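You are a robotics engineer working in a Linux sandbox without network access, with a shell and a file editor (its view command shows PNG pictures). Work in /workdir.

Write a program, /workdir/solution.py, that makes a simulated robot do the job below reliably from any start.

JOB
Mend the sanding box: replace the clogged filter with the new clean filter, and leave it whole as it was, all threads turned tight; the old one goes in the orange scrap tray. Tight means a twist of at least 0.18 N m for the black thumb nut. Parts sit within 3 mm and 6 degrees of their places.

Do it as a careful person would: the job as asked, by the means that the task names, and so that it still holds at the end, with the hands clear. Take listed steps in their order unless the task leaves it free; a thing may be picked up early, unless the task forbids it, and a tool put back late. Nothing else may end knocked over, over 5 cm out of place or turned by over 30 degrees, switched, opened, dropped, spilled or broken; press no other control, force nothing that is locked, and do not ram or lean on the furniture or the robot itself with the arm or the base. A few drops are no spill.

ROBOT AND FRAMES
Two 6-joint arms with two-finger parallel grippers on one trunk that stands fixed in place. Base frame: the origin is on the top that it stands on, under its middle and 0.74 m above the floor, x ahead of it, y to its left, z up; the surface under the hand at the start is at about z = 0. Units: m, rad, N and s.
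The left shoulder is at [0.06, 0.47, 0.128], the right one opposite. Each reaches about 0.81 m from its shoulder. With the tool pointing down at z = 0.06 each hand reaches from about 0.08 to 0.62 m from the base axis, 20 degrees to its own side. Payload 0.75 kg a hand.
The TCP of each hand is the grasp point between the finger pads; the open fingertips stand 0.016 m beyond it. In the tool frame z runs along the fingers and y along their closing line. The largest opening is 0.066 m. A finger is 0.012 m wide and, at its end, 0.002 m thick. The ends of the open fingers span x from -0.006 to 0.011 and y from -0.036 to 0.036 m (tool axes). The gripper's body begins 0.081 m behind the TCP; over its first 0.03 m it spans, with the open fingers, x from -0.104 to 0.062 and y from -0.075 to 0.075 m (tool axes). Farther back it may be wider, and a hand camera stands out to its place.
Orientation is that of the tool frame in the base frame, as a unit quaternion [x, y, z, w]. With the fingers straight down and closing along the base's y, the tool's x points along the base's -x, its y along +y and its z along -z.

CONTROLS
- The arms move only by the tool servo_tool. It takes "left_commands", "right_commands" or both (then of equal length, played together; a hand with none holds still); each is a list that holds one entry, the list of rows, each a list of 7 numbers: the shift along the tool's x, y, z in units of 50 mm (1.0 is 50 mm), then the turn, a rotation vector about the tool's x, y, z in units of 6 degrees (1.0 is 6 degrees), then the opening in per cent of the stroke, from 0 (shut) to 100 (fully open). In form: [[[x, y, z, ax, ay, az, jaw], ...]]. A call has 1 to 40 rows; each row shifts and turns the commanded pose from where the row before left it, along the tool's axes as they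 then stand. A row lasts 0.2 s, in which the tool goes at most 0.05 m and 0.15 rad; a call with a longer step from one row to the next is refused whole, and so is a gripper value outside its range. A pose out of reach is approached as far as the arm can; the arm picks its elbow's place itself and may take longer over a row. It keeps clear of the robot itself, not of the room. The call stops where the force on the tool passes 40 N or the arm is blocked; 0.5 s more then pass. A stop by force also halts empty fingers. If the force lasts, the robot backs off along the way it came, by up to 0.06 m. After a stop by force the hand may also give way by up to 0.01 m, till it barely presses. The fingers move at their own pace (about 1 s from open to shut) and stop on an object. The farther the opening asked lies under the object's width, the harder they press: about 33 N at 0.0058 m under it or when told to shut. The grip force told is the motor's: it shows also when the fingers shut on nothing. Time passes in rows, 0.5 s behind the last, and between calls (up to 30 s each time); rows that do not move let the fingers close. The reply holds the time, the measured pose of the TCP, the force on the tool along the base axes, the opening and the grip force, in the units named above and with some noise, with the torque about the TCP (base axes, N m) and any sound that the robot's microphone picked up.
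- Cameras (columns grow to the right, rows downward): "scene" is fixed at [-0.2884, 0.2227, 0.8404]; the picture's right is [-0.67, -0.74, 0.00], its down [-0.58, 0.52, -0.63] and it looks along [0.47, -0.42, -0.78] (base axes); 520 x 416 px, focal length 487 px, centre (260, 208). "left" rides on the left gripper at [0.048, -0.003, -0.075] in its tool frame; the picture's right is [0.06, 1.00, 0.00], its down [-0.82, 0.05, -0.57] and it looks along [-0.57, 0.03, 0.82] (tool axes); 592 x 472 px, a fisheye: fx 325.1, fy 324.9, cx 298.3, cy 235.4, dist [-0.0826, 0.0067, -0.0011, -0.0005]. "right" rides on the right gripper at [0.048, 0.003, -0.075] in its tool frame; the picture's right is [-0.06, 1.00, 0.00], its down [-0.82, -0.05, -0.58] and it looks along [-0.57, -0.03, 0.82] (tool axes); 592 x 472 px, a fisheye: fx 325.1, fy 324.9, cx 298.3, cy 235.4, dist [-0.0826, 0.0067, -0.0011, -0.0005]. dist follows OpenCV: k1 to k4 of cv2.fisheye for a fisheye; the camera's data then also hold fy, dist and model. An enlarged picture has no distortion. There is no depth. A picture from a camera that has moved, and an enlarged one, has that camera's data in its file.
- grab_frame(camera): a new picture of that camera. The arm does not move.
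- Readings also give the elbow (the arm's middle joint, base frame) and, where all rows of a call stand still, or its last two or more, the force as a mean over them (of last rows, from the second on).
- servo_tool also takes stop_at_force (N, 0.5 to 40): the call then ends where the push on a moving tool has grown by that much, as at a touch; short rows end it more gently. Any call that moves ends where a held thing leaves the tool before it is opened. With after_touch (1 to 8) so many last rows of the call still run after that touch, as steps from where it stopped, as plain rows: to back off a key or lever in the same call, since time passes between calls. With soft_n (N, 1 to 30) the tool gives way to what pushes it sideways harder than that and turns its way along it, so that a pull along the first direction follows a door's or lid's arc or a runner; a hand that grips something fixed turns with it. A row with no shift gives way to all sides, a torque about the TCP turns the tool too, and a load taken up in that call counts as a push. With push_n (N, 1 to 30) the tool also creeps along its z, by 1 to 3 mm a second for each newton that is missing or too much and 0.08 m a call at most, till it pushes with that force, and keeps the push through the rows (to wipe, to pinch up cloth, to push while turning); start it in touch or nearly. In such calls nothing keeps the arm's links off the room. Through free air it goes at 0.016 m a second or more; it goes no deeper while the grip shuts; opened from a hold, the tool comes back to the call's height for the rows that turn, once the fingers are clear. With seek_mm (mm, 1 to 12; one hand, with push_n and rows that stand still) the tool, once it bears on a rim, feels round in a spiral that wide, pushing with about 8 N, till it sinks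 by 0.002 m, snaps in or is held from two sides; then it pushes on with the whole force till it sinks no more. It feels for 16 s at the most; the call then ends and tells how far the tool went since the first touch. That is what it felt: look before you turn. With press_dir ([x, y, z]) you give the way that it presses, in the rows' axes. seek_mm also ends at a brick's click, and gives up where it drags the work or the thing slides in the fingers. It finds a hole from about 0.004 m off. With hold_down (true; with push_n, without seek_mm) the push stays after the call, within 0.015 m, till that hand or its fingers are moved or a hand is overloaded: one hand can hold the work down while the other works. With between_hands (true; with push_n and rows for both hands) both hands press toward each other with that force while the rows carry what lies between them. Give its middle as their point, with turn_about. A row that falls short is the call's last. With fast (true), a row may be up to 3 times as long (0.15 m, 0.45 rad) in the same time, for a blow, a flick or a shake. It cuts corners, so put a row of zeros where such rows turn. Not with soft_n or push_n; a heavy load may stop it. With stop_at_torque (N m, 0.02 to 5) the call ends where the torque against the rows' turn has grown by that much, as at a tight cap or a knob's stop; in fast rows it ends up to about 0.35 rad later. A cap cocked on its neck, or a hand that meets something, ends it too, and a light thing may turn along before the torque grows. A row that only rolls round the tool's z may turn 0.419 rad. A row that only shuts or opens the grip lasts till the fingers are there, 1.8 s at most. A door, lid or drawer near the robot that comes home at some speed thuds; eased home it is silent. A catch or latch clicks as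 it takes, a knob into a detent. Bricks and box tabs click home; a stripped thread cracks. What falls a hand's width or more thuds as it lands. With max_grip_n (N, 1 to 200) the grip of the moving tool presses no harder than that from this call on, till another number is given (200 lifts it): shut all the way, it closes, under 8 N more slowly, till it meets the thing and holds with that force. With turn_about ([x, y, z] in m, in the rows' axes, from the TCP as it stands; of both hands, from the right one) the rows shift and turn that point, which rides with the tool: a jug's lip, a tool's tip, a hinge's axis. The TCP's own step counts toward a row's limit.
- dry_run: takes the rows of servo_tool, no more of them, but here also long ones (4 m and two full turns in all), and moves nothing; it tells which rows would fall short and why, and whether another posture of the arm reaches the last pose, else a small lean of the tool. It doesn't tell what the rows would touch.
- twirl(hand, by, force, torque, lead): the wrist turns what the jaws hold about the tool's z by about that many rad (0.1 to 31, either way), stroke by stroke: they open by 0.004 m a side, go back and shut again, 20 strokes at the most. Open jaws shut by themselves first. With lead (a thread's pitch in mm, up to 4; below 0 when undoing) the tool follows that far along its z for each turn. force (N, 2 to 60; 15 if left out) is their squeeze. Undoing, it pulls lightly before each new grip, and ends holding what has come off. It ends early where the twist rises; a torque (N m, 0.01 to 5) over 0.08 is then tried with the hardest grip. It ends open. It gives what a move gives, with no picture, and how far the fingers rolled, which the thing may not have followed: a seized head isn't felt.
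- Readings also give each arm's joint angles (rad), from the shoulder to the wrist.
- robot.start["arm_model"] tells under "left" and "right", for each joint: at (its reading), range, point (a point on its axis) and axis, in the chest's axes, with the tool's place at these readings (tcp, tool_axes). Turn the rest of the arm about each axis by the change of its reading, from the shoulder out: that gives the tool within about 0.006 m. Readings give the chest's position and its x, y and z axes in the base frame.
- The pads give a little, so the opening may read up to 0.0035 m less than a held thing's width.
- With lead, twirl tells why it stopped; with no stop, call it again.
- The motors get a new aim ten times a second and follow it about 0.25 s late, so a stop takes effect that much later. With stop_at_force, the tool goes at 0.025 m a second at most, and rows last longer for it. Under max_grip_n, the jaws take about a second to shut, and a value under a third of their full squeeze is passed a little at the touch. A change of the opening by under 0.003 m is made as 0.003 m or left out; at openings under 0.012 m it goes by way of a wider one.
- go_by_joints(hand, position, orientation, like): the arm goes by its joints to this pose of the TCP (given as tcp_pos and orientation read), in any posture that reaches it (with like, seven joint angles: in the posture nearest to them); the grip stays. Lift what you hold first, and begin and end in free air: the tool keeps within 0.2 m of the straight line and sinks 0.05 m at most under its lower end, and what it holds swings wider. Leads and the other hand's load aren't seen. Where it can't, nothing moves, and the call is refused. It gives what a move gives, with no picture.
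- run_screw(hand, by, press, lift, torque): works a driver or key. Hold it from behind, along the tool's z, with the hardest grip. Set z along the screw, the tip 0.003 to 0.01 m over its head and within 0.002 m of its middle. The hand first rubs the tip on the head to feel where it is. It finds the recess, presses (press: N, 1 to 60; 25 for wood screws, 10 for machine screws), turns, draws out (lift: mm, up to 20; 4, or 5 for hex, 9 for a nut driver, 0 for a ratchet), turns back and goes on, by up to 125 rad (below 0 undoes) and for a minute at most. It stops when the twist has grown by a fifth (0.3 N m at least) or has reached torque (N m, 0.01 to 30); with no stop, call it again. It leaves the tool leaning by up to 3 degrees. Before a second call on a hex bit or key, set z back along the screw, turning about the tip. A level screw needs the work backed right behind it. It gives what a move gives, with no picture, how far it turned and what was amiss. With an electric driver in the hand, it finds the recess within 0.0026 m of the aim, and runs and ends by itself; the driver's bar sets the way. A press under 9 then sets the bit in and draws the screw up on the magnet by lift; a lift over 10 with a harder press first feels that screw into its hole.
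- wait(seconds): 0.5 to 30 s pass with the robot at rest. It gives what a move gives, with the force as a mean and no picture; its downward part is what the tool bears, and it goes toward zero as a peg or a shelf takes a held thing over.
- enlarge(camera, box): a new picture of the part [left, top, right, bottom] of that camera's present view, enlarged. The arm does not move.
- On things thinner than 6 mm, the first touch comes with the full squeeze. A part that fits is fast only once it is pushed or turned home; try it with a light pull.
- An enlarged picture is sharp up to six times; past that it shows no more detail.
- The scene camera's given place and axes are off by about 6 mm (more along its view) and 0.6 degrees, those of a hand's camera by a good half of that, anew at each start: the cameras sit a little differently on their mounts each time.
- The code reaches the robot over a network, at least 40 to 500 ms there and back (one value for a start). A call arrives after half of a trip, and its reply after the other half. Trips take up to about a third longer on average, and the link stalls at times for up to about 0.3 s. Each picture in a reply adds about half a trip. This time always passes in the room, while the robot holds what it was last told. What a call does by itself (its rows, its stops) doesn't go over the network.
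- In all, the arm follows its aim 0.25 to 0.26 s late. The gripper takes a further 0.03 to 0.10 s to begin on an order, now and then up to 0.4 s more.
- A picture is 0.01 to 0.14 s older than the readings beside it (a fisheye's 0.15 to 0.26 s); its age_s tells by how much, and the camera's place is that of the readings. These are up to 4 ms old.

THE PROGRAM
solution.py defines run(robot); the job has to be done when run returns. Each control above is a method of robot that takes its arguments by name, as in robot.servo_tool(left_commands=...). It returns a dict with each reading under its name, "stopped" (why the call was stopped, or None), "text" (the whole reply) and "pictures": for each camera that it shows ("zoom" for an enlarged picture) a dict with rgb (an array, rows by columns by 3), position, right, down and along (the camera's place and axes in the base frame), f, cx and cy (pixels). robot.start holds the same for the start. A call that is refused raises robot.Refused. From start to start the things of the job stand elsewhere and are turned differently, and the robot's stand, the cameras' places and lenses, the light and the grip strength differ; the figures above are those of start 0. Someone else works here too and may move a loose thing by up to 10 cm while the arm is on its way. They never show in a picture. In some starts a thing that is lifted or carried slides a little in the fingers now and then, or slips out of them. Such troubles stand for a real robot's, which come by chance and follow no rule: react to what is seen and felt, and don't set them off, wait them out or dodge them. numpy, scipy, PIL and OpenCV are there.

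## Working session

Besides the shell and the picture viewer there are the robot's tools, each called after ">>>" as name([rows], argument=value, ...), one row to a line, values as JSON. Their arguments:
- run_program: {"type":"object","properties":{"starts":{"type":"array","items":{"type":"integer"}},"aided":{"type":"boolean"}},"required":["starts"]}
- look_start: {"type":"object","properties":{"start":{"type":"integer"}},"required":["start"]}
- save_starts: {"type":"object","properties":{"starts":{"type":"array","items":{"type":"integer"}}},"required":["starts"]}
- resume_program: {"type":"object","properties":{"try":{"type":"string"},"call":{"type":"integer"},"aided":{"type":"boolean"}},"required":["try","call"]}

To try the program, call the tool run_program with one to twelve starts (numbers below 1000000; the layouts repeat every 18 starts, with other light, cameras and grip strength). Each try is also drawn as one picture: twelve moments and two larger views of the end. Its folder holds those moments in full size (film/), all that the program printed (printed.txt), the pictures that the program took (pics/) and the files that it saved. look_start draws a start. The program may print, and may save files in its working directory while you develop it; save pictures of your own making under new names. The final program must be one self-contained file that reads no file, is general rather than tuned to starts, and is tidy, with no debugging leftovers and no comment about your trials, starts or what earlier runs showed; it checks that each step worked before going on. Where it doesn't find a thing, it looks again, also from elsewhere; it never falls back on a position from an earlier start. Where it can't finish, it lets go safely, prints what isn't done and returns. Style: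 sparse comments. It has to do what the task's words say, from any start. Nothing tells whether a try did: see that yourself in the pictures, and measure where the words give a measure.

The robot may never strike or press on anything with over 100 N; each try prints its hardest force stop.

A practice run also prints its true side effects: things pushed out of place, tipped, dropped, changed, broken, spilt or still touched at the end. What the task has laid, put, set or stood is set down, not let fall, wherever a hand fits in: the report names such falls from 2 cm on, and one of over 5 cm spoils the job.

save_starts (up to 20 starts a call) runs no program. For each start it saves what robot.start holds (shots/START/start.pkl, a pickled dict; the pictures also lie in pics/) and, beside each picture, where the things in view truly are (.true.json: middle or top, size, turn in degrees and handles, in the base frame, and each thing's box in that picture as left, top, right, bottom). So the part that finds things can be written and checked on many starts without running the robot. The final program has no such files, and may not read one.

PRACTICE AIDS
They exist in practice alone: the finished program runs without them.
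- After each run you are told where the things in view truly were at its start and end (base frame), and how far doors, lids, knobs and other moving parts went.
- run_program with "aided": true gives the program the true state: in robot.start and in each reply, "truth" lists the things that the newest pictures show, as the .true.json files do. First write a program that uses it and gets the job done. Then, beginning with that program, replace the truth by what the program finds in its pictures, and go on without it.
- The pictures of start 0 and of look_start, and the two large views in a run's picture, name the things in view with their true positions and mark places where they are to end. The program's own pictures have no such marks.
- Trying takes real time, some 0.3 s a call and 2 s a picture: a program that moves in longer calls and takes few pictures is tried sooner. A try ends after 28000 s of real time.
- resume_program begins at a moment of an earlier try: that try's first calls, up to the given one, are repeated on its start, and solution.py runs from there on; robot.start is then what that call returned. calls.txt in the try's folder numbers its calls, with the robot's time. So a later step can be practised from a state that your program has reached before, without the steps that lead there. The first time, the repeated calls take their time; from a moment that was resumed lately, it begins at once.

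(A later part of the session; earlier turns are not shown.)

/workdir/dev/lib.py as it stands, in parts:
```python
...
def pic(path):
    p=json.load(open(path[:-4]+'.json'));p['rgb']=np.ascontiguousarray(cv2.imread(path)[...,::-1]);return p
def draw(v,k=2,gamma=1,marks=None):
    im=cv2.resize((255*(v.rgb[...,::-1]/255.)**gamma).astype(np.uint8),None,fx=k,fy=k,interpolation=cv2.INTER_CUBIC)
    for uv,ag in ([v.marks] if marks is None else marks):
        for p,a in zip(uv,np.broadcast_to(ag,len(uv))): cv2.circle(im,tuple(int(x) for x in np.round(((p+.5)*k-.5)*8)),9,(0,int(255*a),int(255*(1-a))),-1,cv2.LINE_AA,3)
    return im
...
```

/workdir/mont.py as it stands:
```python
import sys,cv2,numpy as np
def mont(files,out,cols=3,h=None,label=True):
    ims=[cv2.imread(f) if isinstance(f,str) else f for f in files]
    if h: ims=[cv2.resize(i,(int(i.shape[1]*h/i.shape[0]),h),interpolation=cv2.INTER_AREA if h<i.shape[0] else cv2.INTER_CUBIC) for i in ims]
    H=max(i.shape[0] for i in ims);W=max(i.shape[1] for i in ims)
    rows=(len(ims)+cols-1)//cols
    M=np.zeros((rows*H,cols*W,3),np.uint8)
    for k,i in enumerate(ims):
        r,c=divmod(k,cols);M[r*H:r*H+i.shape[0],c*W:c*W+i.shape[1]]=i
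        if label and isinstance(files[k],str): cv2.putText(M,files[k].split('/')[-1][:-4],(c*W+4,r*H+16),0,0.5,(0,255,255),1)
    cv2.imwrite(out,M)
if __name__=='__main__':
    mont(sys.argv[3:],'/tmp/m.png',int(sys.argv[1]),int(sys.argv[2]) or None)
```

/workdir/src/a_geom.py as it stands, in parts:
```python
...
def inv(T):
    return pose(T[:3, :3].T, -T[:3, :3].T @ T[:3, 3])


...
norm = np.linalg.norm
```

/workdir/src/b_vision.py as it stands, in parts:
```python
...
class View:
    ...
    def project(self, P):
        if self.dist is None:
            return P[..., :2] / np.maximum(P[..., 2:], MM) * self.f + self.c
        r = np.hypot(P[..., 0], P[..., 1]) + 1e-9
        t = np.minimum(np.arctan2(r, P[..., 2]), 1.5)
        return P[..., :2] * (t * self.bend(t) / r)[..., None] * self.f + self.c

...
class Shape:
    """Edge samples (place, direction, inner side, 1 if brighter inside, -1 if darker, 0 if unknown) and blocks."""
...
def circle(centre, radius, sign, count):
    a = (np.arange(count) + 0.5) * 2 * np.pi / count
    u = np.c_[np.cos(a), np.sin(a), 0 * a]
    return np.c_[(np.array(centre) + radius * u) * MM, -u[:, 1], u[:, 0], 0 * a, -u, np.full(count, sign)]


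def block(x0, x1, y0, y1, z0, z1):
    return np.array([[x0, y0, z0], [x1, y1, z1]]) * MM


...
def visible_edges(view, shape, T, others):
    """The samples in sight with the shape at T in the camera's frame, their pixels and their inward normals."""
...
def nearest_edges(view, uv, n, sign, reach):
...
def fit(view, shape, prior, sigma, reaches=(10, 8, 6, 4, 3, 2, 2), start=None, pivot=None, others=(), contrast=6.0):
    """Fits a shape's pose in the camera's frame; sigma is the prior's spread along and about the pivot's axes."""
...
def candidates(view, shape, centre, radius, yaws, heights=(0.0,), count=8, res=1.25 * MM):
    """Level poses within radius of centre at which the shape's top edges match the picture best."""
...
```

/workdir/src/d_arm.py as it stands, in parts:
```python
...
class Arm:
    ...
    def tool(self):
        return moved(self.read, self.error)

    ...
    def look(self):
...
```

View /tmp/m.png

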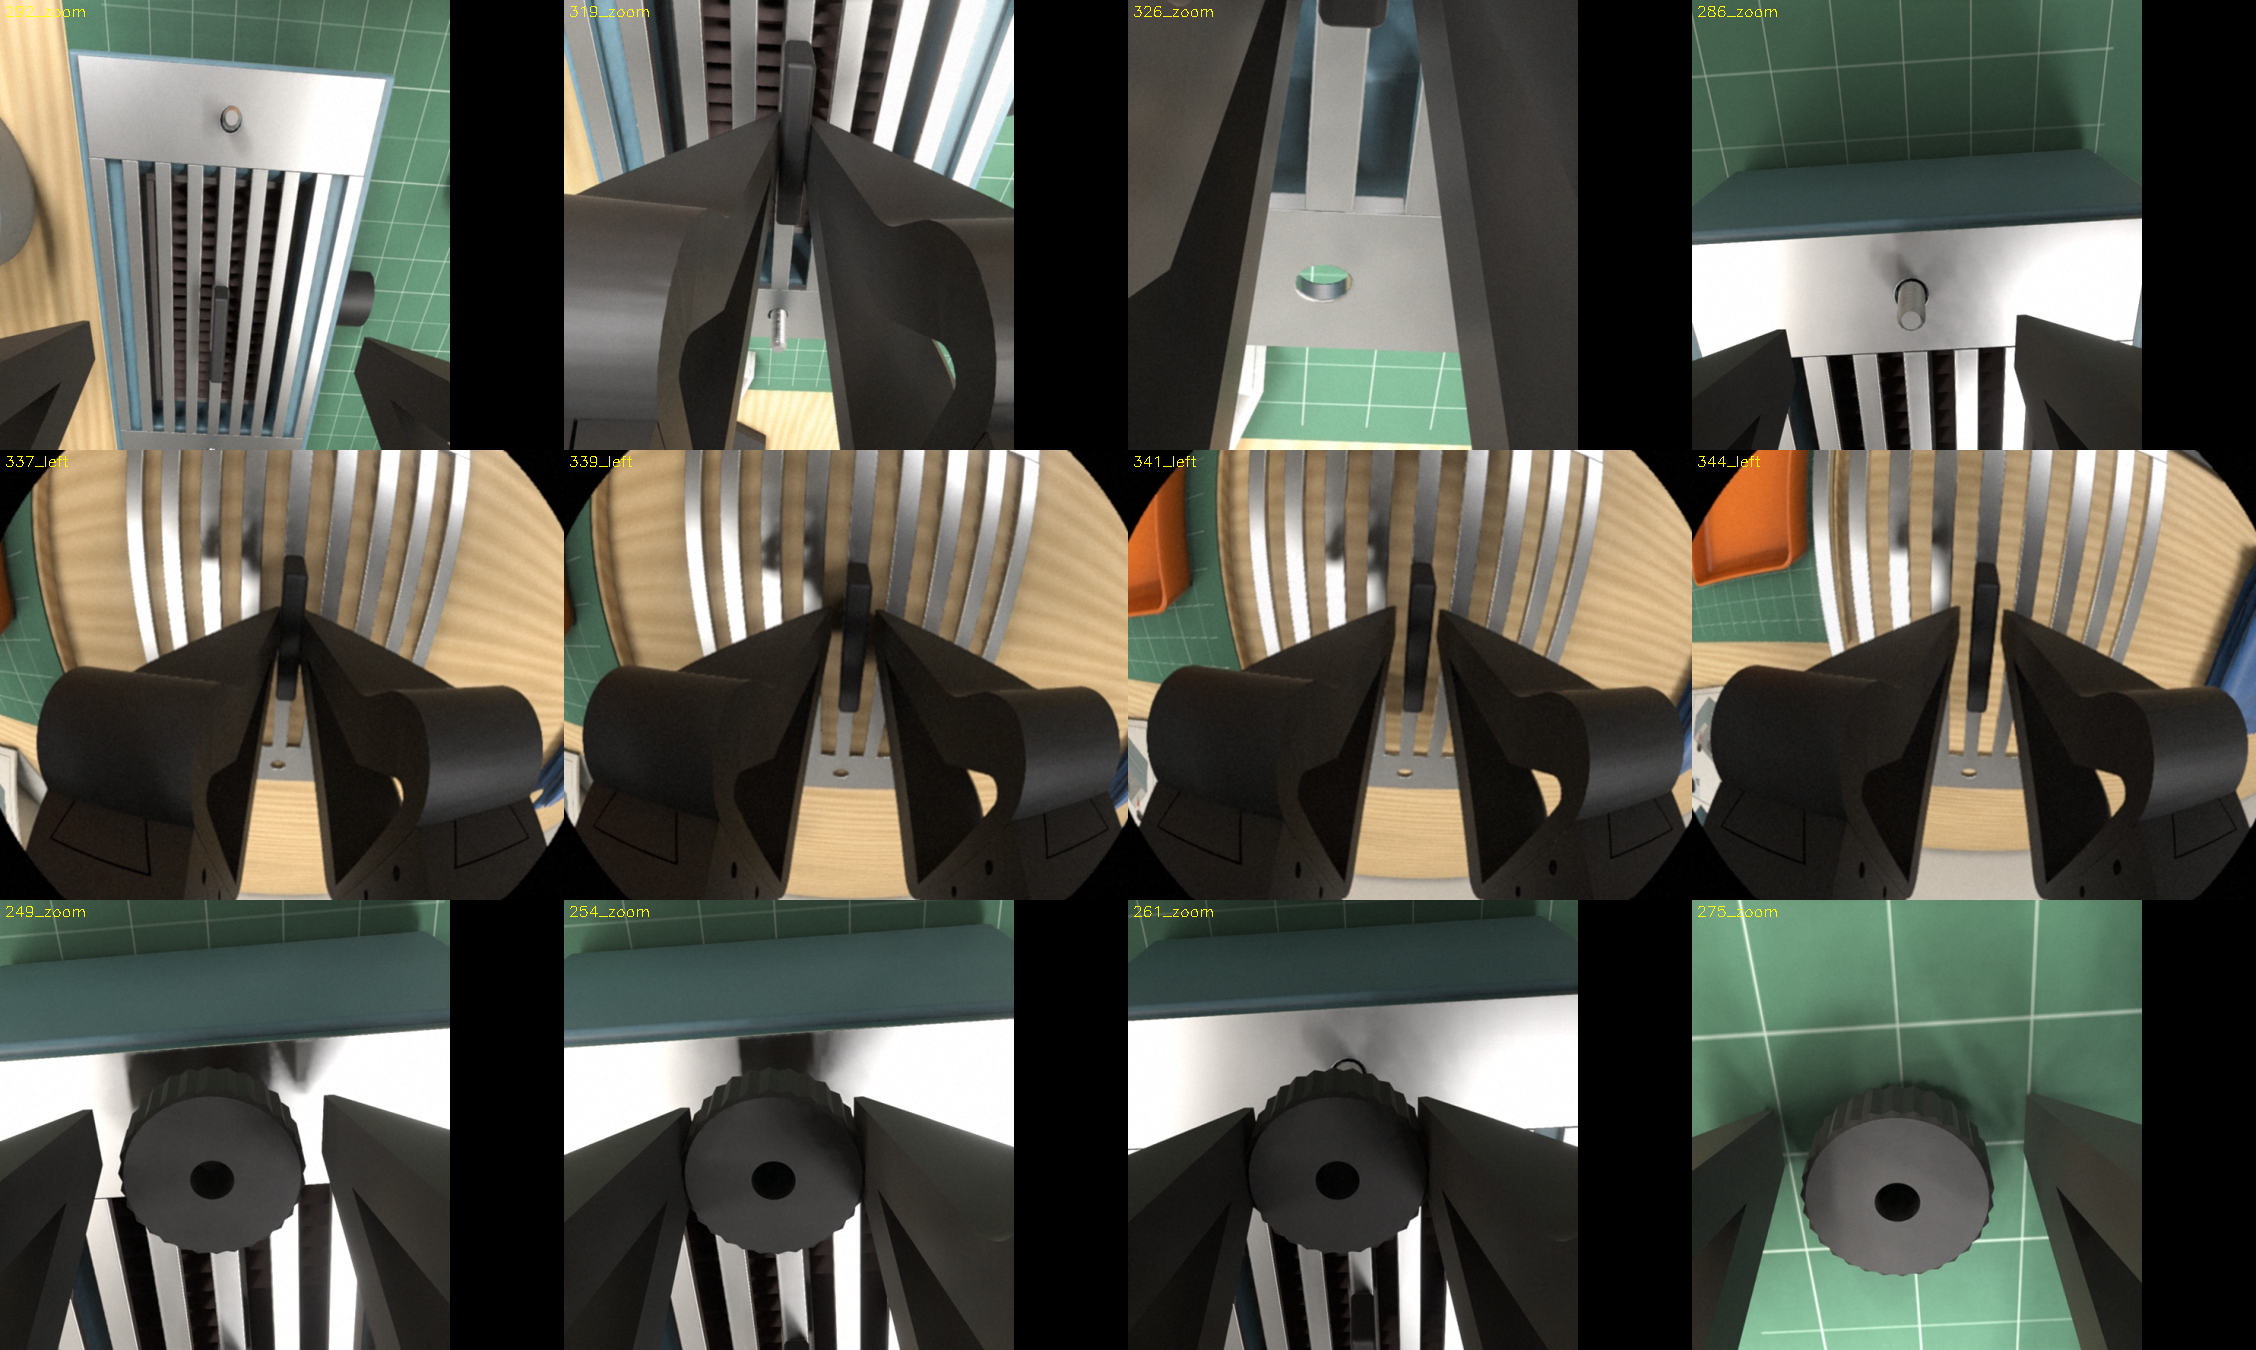

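```bash
cd /workdir; sed -n '/^11 /,/^47 /p;/^12[0-9] /,/^145 /p;/^32[0-9] /,/^335 /p' runs/009_start0/trace.txt | cut -c1-200 | head -90
```

```text
121 158.4 l step [158.46  33.88 115.69] miss [-0.17  0.89 -1.54  0.2   0.19  0.2 ] lead [ 2. 17. -7. -2.  2. -2.] F [-1.3  4.8 -0.2] op 26.0
124 160.7 l step [158.69  33.19 122.44] miss [ 0.06  0.2  -0.78  0.46 -0.22 -0.31] lead [  2. -17.  -7.  -2.   2.  -2.] F [-0.4  0.4 -2.3] op 26.0
127 162.5 l step [158.87  32.96 132.45] miss [ 0.25 -0.03 -0.78 -0.33  0.11  0.26] lead [ -2. -17.  -7.   2.   2.   2.] F [ 0.   0.3 -2.8] op 26.0
130 164.0 l step [158.91  34.47 157.45] miss [ 0.28  1.48  0.45 -0.    0.   -0.3 ] lead [  3. -17.  -7.  -2.   2.  -2.] F [-0.8  0.3 -3.2] op 26.0
131 166.5 l step [297.21  16.97 154.75] miss [-1.71 -0.49 -0.25  0.17  0.18  0.1 ] lead [-2. 17. -7.  2.  2. -2.] F [-2.9  5.6 -3.3] op 26.0
133 168.7 l step [301.41  17.27  44.75] miss [ 2.49 -0.19  1.25  0.    0.33  0.27] lead [-2. 17.  7. -7. -2.  2.] F [ 0.1 -1.   1.2] op 26.0
134 169.8 l step [299.71  18.97  39.65] miss [ 0.79  1.51 -3.85  0.25 -0.06 -0.06] lead [  2. -17.   7.  -2.  -2.   2.] F [ 2.6 -5.5 -1. ] op 26.0
135 170.8 l step [298.41  17.17  42.85] miss [-0.51 -0.29 -0.65 -0.15 -0.16 -0.05] lead [  2. -17.  -7.   2.   7.   2.] F [ 1.1  0.7 -2.1] op 26.0
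136 173.6 l step [297.81  14.67  29.95] miss [-1.11 -2.79  3.45 -0.48  0.15  0.28] lead [-3. 19. 16. -5. -8. -2.] F [-0.1  2.   5.4] op 26.0
137 175.0 l step [297.41  14.77  29.95] miss [-1.51 -2.69  3.45 -0.41  0.23  0.12] lead [ -4.  18.  17. -10. -10.  -3.] F [-2.1 -0.4  6.6] op 26.0
142 178.5 l step [300.41  15.77  59.15] miss [ 1.49 -1.69 -0.85 -0.07 -0.08 -0.05] lead [ -2. -17.  -7.  -2.   2.  -2.] F [ 0.5 -0.6 -2.3] op 40.1
145 180.2 l step [297.21  18.27 105.65] miss [-1.71  0.81  0.65 -0.06 -0.24  0.11] lead [  2. -17.  -7.   6.   2.  -6.] F [-0.3  0.  -2. ] op 40.1
321 375.6 l step [161.57 -46.28 130.95] miss [ 1.5   2.52 -1.05  0.75 -0.18 -0.16] lead [ -2. -17.  -7.  -2.   2.   2.] F [-0.7 -0.2 -3. ] op 5.3
324 376.9 l step [161.07 -48.58 150.45] miss [ 1.    0.22  3.45  0.1  -0.05  0.02] lead [  3. -14.  -7.   2.   2.   4.] F [ 0.1  1.4 -2.8] op 5.3
325 381.8 l step [266.37 325.22 135.15] miss [-0.9  -1.73  2.15 -1.29  0.48 -0.33] lead [ -2. -17.   7.   2.  -2.   2.] F [ 2.1 -3.  -1.4] op 5.3
327 383.9 l step [266.57 327.62  31.25] miss [-0.7   0.67 -3.25  0.23  0.55  0.65] lead [ 2. 17.  7. -2. -2.  2.] F [ 0.4 -0.4  1. ] op 5.3
328 384.8 l step [268.97 326.22  35.35] miss [ 1.7  -0.73  0.85 -0.33 -0.4  -0.36] lead [  4. -17.  -7.  -2.   7.  -2.] F [-0.3  0.6 -4.1] op 5.3
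329 385.6 l step [267.47 326.62  33.55] miss [ 0.2  -0.33 -0.95  0.12  0.08  0.2 ] lead [ 2. 17.  8. -2.  2.  2.] F [0.6 0.2 1.3] op 5.3
330 387.2 l step [267.57 327.42  24.45] miss [ 0.3   0.47  6.95 -0.33 -0.28  0.1 ] lead [  3.  42.  10.  -7. -24.   9.] F [-8.9  5.3 30.4] op 5.5
331 388.8 l step [267.57 327.32  24.45] miss [ 0.3   0.37  6.95 -0.32 -0.51  0.1 ] lead [0. 0. 0. 0. 0. 0.] F [-0.8  1.1  3.7] op 5.3
335 391.7 l step [266.57 326.32  62.45] miss [-0.7  -0.63 -0.55  0.01 -0.04  0.09] lead [  2. -17.  -7.   2.   2.  -2.] F [ 1.4  0.  -2.6] op 25.2
```

```bash
cd /workdir/runs/009_start0/pics; ls *.png | awk -F_ '$1>=340' | tr '\n' ' '; python3 /workdir/mont.py 5 380 $(ls *.png | awk -F_ '$1>=355' | tail -25)
```

```text
349_left.png 353_left.png 355_left.png 356_zoom.png 358_left.png 360_left.png 362_left.png 363_zoom.png 366_left.png 373_left.png 375_left.png 377_left.png 379_left.png 380_zoom.png 382_left.png 384_left.png 389_left.png 400_left.png 404_left.png 409_left.png 411_left.png 413_left.png 416_left.png 418_left.png 420_left.png 422_left.png 424_left.png 426_left.png 432_left.png 436_left.png 438_left.png 443_right.png 444_zoom.png 448_right.png 450_right.png 
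```

View /tmp/m.png

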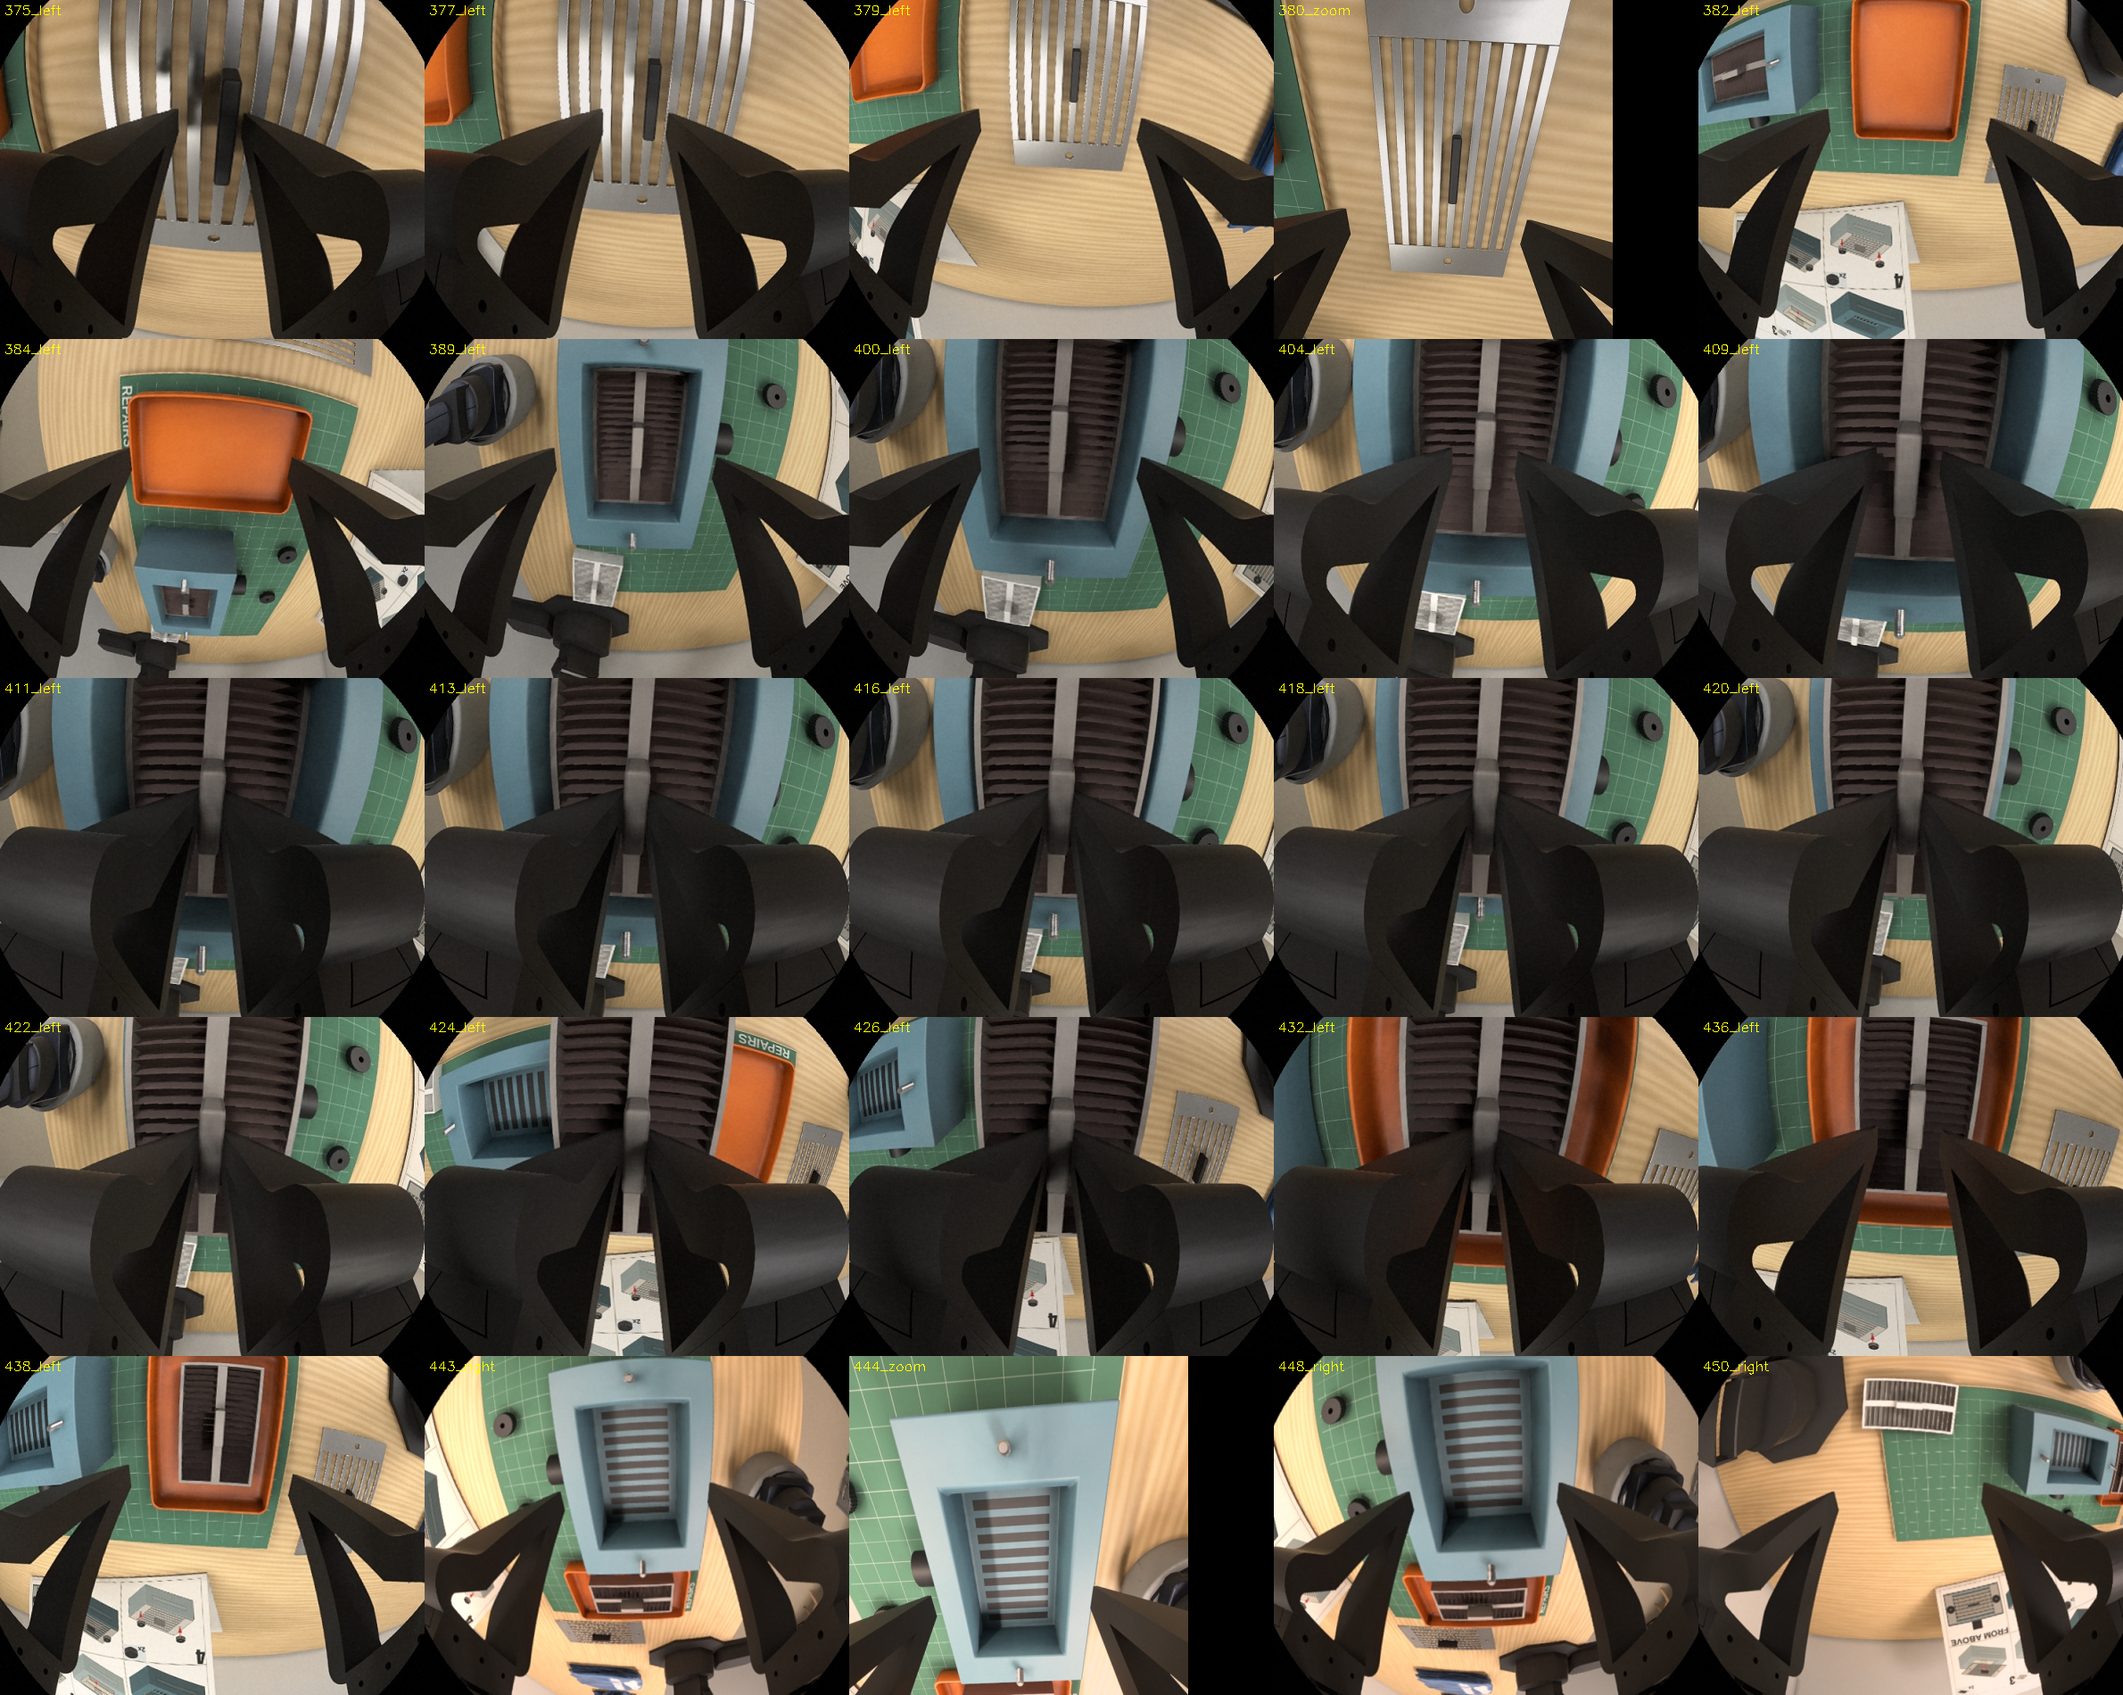

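```bash
cd /workdir; cat >> dev/lib.py <<'E'
class Bot: pass
def fake(start=0,name='left'):
    r=Bot();r.start=pickle.load(open(f'/workdir/shots/{start%18}/start.pkl','rb'));return Arm(r,name)
def keep(*a): pass
_A={}
def load(run):
    L=pickle.load(open(f'/workdir/runs/{run}/log.pkl','rb'));L=[l for l in L if 'camera' in l]
    F=sorted([f for f in glob.glob(f'/workdir/runs/{run}/pics/*.png') if f.endswith(('left.png','right.png')) and not os.path.basename(f).startswith('000_')],key=lambda f:int(os.path.basename(f).split('_')[0]))
    F=F[len(F)-len(L):]
    for l,f in zip(L,F):
        l['file']=f;l['k']=int(os.path.basename(f).split('_')[0]);assert l['n'] in os.path.basename(f)
    return L
def view_of(l,zoom=False):
    if l['n'] not in _A:_A[l['n']]=fake(0,l['n'])
    a=_A[l['n']];a.mount,a.error,a.opening=l['mount'],l['error'],l['op']
    p=pic(l['file'] if not zoom else os.path.dirname(l['file'])+'/%03d_zoom.png'%(l['k']+1))
    a.robot.grab_frame=lambda camera:dict(pictures={camera:p})
    v=a.look();v.tool=v.camera@inv(a.mount);return v
E
cat > /tmp/t.py <<'E'
exec(open('/workdir/dev/lib.py').read())
ims=[]
for run in ('009_start0','009_start1','009_start7'):
    L=load(run);print(run,[(l['k'],l['n'][0],round(l['op']*1e3),int(view_of(l).tool[2,3]*1e3)) for l in L])
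E
python3 /tmp/t.py
```

```text
009_start0 [(4, 'l', 66, 150), (9, 'r', 66, 149), (14, 'l', 66, 212), (17, 'l', 40, 135), (30, 'l', 40, 120), (37, 'l', 40, 107), (53, 'l', 40, 108), (68, 'l', 37, 107), (79, 'l', 37, 107), (87, 'l', 37, 107), (94, 'l', 37, 110), (105, 'l', 38, 110), (115, 'l', 37, 110), (124, 'l', 37, 112), (132, 'l', 37, 112), (141, 'l', 37, 111), (144, 'l', 26, 113), (146, 'l', 26, 114), (150, 'l', 26, 121), (153, 'l', 26, 131), (157, 'l', 26, 153), (164, 'l', 26, 28), (166, 'l', 40, 27), (169, 'l', 40, 58), (173, 'l', 40, 105), (175, 'l', 40, 178), (183, 'l', 40, 135), (197, 'r', 66, 213), (205, 'r', 40, 135), (209, 'r', 40, 123), (213, 'r', 40, 108), (218, 'r', 40, 108), (225, 'r', 37, 110), (232, 'r', 37, 109), (239, 'r', 37, 109), (246, 'r', 37, 111), (259, 'r', 37, 111), (266, 'r', 37, 112), (274, 'r', 37, 113), (279, 'r', 37, 114), (289, 'r', 37, 114), (292, 'r', 26, 115), (294, 'r', 26, 118), (297, 'r', 26, 124), (300, 'r', 26, 133), (306, 'r', 26, 152), (312, 'r', 26, 32), (314, 'r', 40, 27), (317, 'r', 40, 57), (320, 'r', 40, 105), (322, 'r', 40, 174), (330, 'r', 40, 136), (336, 'l', 66, 184), (349, 'l', 25, 125), (353, 'l', 25, 104), (355, 'l', 5, 105), (358, 'l', 5, 108), (360, 'l', 5, 119), (362, 'l', 5, 130), (366, 'l', 5, 133), (373, 'l', 5, 23), (375, 'l', 25, 23), (377, 'l', 25, 61), (379, 'l', 65, 120), (382, 'l', 65, 208), (384, 'l', 65, 168), (389, 'l', 65, 168), (400, 'l', 65, 117), (404, 'l', 25, 102), (409, 'l', 25, 80), (411, 'l', 7, 81), (413, 'l', 7, 91), (416, 'l', 7, 105), (418, 'l', 7, 121), (420, 'l', 7, 137), (422, 'l', 7, 152), (424, 'l', 7, 172), (426, 'l', 7, 166), (432, 'l', 7, 55), (436, 'l', 25, 95), (438, 'l', 66, 175), (443, 'r', 66, 166), (448, 'r', 66, 135), (450, 'r', 66, 257)]
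009_start1 [(4, 'l', 66, 149), (9, 'r', 66, 149), (14, 'l', 66, 215), (17, 'l', 40, 136), (23, 'l', 40, 121), (34, 'l', 40, 106), (44, 'l', 40, 107), (52, 'l', 37, 107), (64, 'l', 37, 108), (71, 'l', 37, 107), (82, 'l', 37, 108), (92, 'l', 37, 109), (110, 'l', 37, 110), (120, 'l', 37, 111), (127, 'l', 37, 113), (135, 'l', 37, 112), (138, 'l', 26, 112), (141, 'l', 26, 114), (144, 'l', 26, 121), (147, 'l', 26, 133), (151, 'l', 26, 153), (157, 'l', 26, 28), (159, 'l', 40, 28), (162, 'l', 40, 55), (166, 'l', 40, 103), (168, 'l', 40, 175), (172, 'l', 40, 135), (187, 'r', 66, 223), (191, 'r', 40, 135), (198, 'r', 40, 121), (210, 'r', 40, 106), (216, 'r', 40, 107), (223, 'r', 37, 109), (237, 'r', 37, 109), (244, 'r', 37, 111), (251, 'r', 37, 111), (260, 'r', 37, 113), (271, 'r', 37, 114), (285, 'r', 37, 114), (293, 'r', 37, 114), (300, 'r', 37, 115), (303, 'r', 26, 115), (305, 'r', 26, 118), (308, 'r', 26, 124), (312, 'r', 26, 135), (316, 'r', 26, 154), (322, 'r', 26, 32), (324, 'r', 40, 27), (327, 'r', 40, 54), (331, 'r', 40, 107), (333, 'r', 40, 173), (340, 'r', 40, 135), (347, 'l', 66, 185), (360, 'l', 24, 125), (368, 'l', 24, 104), (370, 'l', 5, 105), (374, 'l', 5, 107), (376, 'l', 5, 117), (378, 'l', 5, 131), (382, 'l', 5, 132), (387, 'l', 5, 20), (390, 'l', 13, 17), (392, 'l', 13, 60), (394, 'l', 13, 123), (397, 'l', 13, 209), (399, 'l', 13, 165), (402, 'l', 13, 164), (411, 'l', 13, 115), (422, 'l', 14, 115), (435, 'l', 14, 109), (437, 'l', 6, 109), (439, 'l', 6, 109), (441, 'l', 6, 108), (443, 'l', 6, 111), (445, 'l', 6, 133), (447, 'l', 6, 147), (449, 'l', 6, 165), (451, 'l', 6, 163), (457, 'l', 6, 47), (460, 'l', 25, 93), (462, 'l', 66, 173), (469, 'r', 66, 168), (480, 'r', 66, 135), (482, 'r', 66, 258)]
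009_start7 [(4, 'l', 66, 150), (9, 'r', 66, 150), (14, 'l', 66, 215), (16, 'l', 40, 136), (18, 'l', 40, 121), (22, 'l', 40, 107), (28, 'l', 40, 107), (38, 'l', 37, 107), (47, 'l', 37, 106), (57, 'l', 37, 108), (65, 'l', 37, 108), (75, 'l', 37, 109), (85, 'l', 37, 110), (92, 'l', 37, 112), (101, 'l', 37, 113), (109, 'l', 37, 113), (112, 'l', 27, 113), (115, 'l', 27, 116), (118, 'l', 27, 122), (121, 'l', 27, 131), (126, 'l', 27, 153), (133, 'l', 27, 30), (135, 'l', 41, 29), (138, 'l', 41, 61), (141, 'l', 41, 105), (143, 'l', 41, 175), (150, 'l', 41, 136), (165, 'r', 66, 217), (169, 'r', 40, 136), (172, 'r', 40, 121), (176, 'r', 40, 108), (180, 'r', 40, 106), (188, 'r', 37, 108), (197, 'r', 37, 109), (207, 'r', 37, 110), (215, 'r', 37, 110), (221, 'r', 37, 111), (227, 'r', 37, 114), (235, 'r', 37, 114), (241, 'r', 37, 114), (248, 'r', 37, 114), (251, 'r', 26, 114), (253, 'r', 26, 118), (257, 'r', 26, 124), (260, 'r', 26, 136), (265, 'r', 26, 153), (271, 'r', 26, 31), (274, 'r', 40, 26), (277, 'r', 40, 57), (280, 'r', 40, 103), (282, 'r', 40, 175), (285, 'r', 40, 135), (291, 'l', 66, 186), (303, 'l', 25, 125), (316, 'l', 25, 108), (318, 'l', 5, 108), (321, 'l', 5, 109), (323, 'l', 5, 115), (325, 'l', 5, 132), (329, 'l', 5, 134), (337, 'l', 5, 23), (339, 'l', 13, 20), (341, 'l', 13, 62), (344, 'l', 13, 121), (347, 'l', 13, 207), (349, 'l', 13, 165), (352, 'l', 13, 163), (356, 'l', 14, 115), (368, 'l', 14, 111), (381, 'l', 14, 112), (383, 'l', 6, 115), (385, 'l', 6, 109), (387, 'l', 6, 107), (389, 'l', 6, 102), (391, 'l', 6, 126), (393, 'l', 6, 157), (395, 'l', 6, 169), (397, 'l', 6, 165), (404, 'l', 6, 51), (407, 'l', 7, 94), (409, 'l', 7, 175), (416, 'r', 66, 166), (419, 'r', 66, 137), (421, 'r', 66, 254)]
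```

```bash
cd /workdir; cat > /tmp/t.py <<'E'
exec(open('/workdir/dev/lib.py').read())
rows=[]
for run,ks in (('009_start0',[37,87,153,157,166,169,173,183,330]),('009_start0',[213,239,300,306,314,317,320,322,205]),('009_start1',[34,71,147,151,159,162,166,172,340]),('009_start1',[210,244,312,316,324,327,331,333,191]),('009_start7',[22,57,121,126,135,138,141,150,285]),('009_start7',[176,207,260,265,274,277,280,282,169])):
    L={l['k']:l for l in load(run)}
    rows.append(np.hstack([cv2.imread(L[k]['file'])[40:290,190:410] for k in ks]))
cv2.imwrite('/tmp/m.png',np.vstack(rows))
E
python3 /tmp/t.py
```

```text
(no output)
```

View /tmp/m.png

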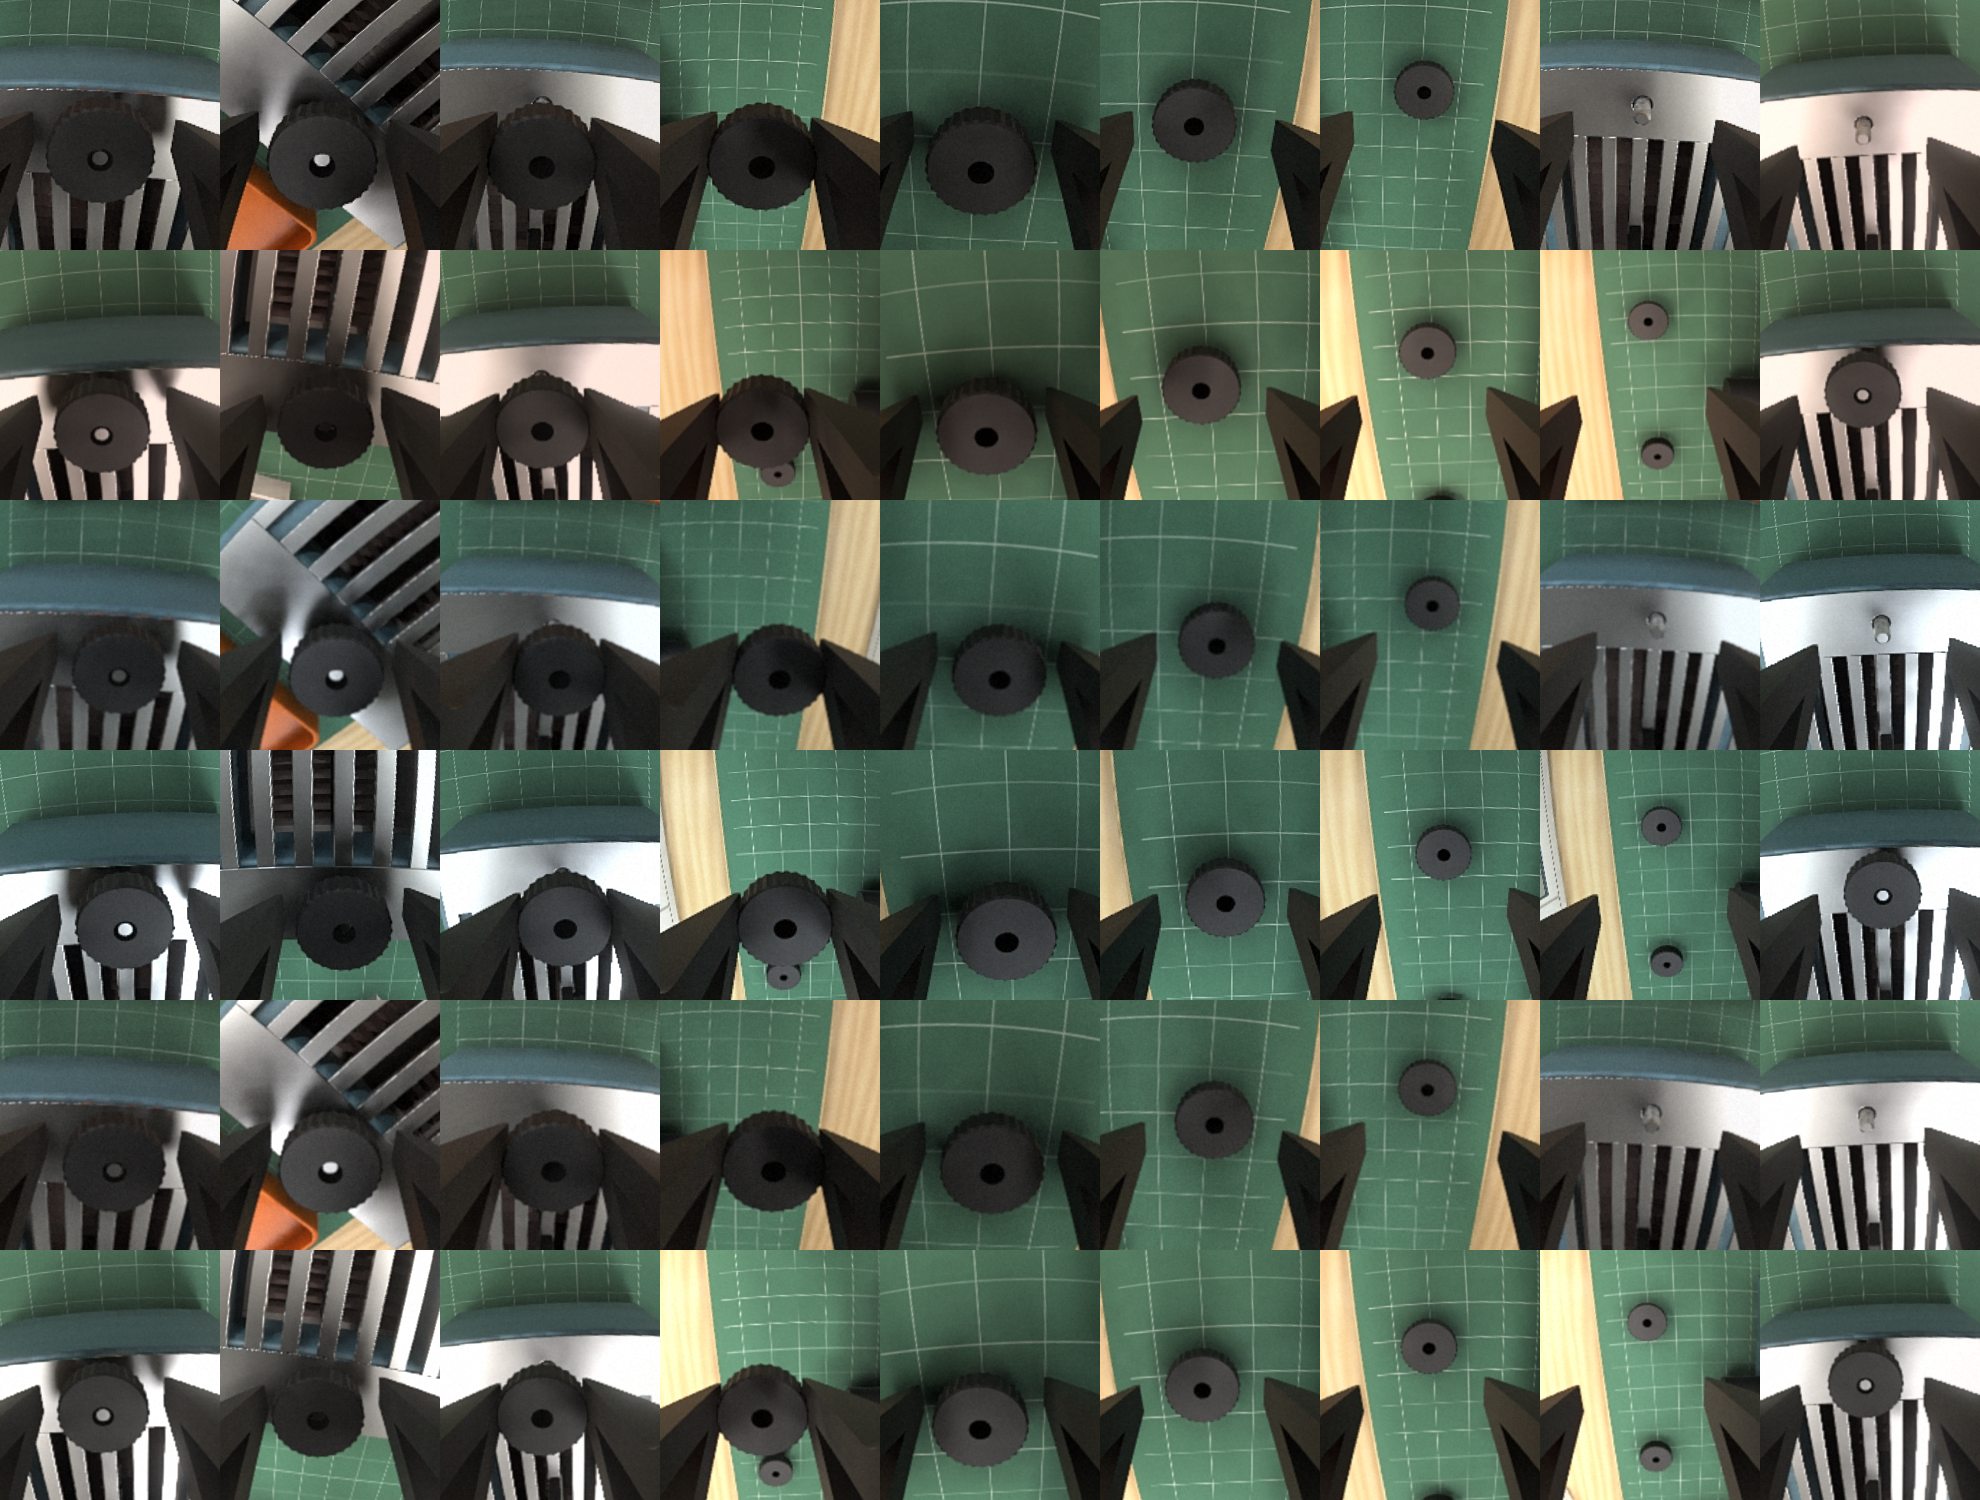

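```bash
cd /workdir; cat > /tmp/t.py <<'E'
exec(open('/workdir/dev/lib.py').read())
def fn(g):
    rt,rh,rb,h=g
    return Shape([circle((0,0,0),rt,0,36),circle((0,0,0),rh,-1,20),circle((0,0,-h),rb,-1,36)],[block(-a,a,-b,b,-15,0) for a,b in ((13,5),(5,13),(10,10))])
S=fn([13.6,3.35,13.7,15])
views=[];Ts=[]
for run,ks in (('009_start0',[166,169,173,314,317,320,322]),('009_start1',[159,162,166,324,327,331]),('009_start7',[135,138,141,274,277,280])):
    L={l['k']:l for l in load(run)};st=pickle.load(open(f'runs/{run}/state.pkl','rb'))
    for k in ks:
        v=view_of(L[k]);P=st['spot'][L[k]['n']]
        C=candidates(v,S,P,0.02,[0.],(-.005,0,.005),3)
        f=max((fit(v,S,inv(v.camera)@T,[.004,.004,.005,.002,.002,.002],(8,6,4,3,2,2),contrast=3) for T in C),key=lambda f:f.merit)
        print(run,k,round(f.share,2),f.count,((v.camera@f.T)[:3,3]-P)*1e3,v.tool[2,3]*1e3)
        views.append(v);Ts.append(f.T)
g=np.array([13.6,3.35,13.7,15.])
for it in range(6):
    S=fn(g);res={0:[],1:[],2:[]}
    for i,v in enumerate(views):
        f=fit(v,S,Ts[i],[.004,.004,.005,.0002,.0002,.0002],(3,2,2),contrast=3);Ts[i]=f.T
        E,P,uv,n=visible_edges(v,S,f.T,());off,stn=nearest_edges(v,uv,n,E[:,9],2.5)
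        sc=P[:,2]/325*1e3;kind=np.where(E[:,2]<-.001,2,np.where(norm(E[:,:2],axis=1)<.005,1,0))
        eye=inv(f.T)[:3,3];near=(E[:,:2]@eye[:2])>.3*norm(E[:,:2],axis=1)*norm(eye[:2])
        for kk in range(3):
            m=(kind==kk)&(stn>3);res[kk].append((np.median((off*sc)[m&near]) if (m&near).any() else np.nan,np.median((off*sc)[m&~near]) if (m&~near).any() else np.nan))
    print(g,[np.nanmean(res[k],0) for k in range(3)])
    g[1]-=np.nanmean(res[1]);g[2]-=np.nanmean(res[2],0)[0]
ims=[]
for v,T in zip(views,Ts):
    f=fit(v,S,T,[.004,.004,.005,.0002,.0002,.0002],(3,2,2),contrast=3)
    c=v.project(T[:3,3]).astype(int);im=draw(v,3,.6);ims.append(cv2.getRectSubPix(im,(400,400),(float(c[0]*3),float(c[1]*3))))
ims=ims[:15];cv2.imwrite('/tmp/m.png',np.vstack([np.hstack(ims[i:i+5]) for i in (0,5,10)]))
E
python3 /tmp/t.py 2>&1 | grep -v Warn
```

```text
  print(g,[np.nanmean(res[k],0) for k in range(3)])
  g[1]-=np.nanmean(res[1]);g[2]-=np.nanmean(res[2],0)[0]
009_start0 166 0.59 72 [-0.83 -4.66 -0.56] 27.277099082866407
009_start0 169 0.61 72 [-0.82 -4.31  1.16] 58.495251100210396
009_start0 173 0.72 72 [-0.76 -3.87  2.63] 105.08705742583568
009_start0 314 0.59 73 [ 0.16 -0.33 -0.3 ] 27.44062386605188
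009_start0 317 0.62 73 [-0.73 -0.34  0.91] 57.002570425548406
009_start0 320 0.63 74 [-0.76 -0.33  0.12] 105.11817695681236
009_start0 322 0.66 74 [-0.9   0.27  1.97] 174.9614558458076
009_start1 159 0.47 73 [-0.3  -1.33 -1.58] 28.316680783525243
009_start1 162 0.5 73 [ 0.03 -0.41  3.72] 55.63820539549977
009_start1 166 0.55 74 [-1.5 -1.1  0.7] 103.33133175955157
009_start1 324 0.65 73 [0.21 1.86 0.66] 27.074891887765116
009_start1 327 0.61 73 [-0.56  2.71  0.91] 54.56099114797047
009_start1 331 0.63 73 [-1.    3.4   1.69] 107.26309989816066
009_start7 135 0.48 72 [-0.7   0.47  0.84] 29.24649911522352
009_start7 138 0.53 72 [-1.21 -0.24  0.24] 61.44599810105408
009_start7 141 0.59 72 [-1.55 -0.33  1.26] 105.17606015112607
009_start7 274 0.59 72 [ 0.39  0.76 -0.04] 26.722261964448325
009_start7 277 0.6 73 [0.23 0.64 1.12] 57.515234609154284
009_start7 280 0.65 73 [0.25 1.81 1.66] 103.68142175063048
[13.6   3.35 13.7  15.  ] [array([-0.03, -0.15]), array([0.05, 0.26]), array([ 0.4 , -0.65])]
[13.6   3.19 13.3  15.  ] [array([ 0.01, -0.15]), array([-0.06,  0.1 ]), array([ 0.32, -0.91])]
[13.6   3.17 12.98 15.  ] [array([ 0.05, -0.13]), array([-0.06,  0.08]), array([0.1, nan])]
[13.6   3.16 12.88 15.  ] [array([ 0.05, -0.12]), array([-0.06,  0.07]), array([0.05,  nan])]
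[13.6   3.16 12.83 15.  ] [array([ 0.07, -0.11]), array([-0.06,  0.07]), array([0.05,  nan])]
[13.6   3.16 12.78 15.  ] [array([ 0.06, -0.11]), array([-0.06,  0.07]), array([0.06,  nan])]
```

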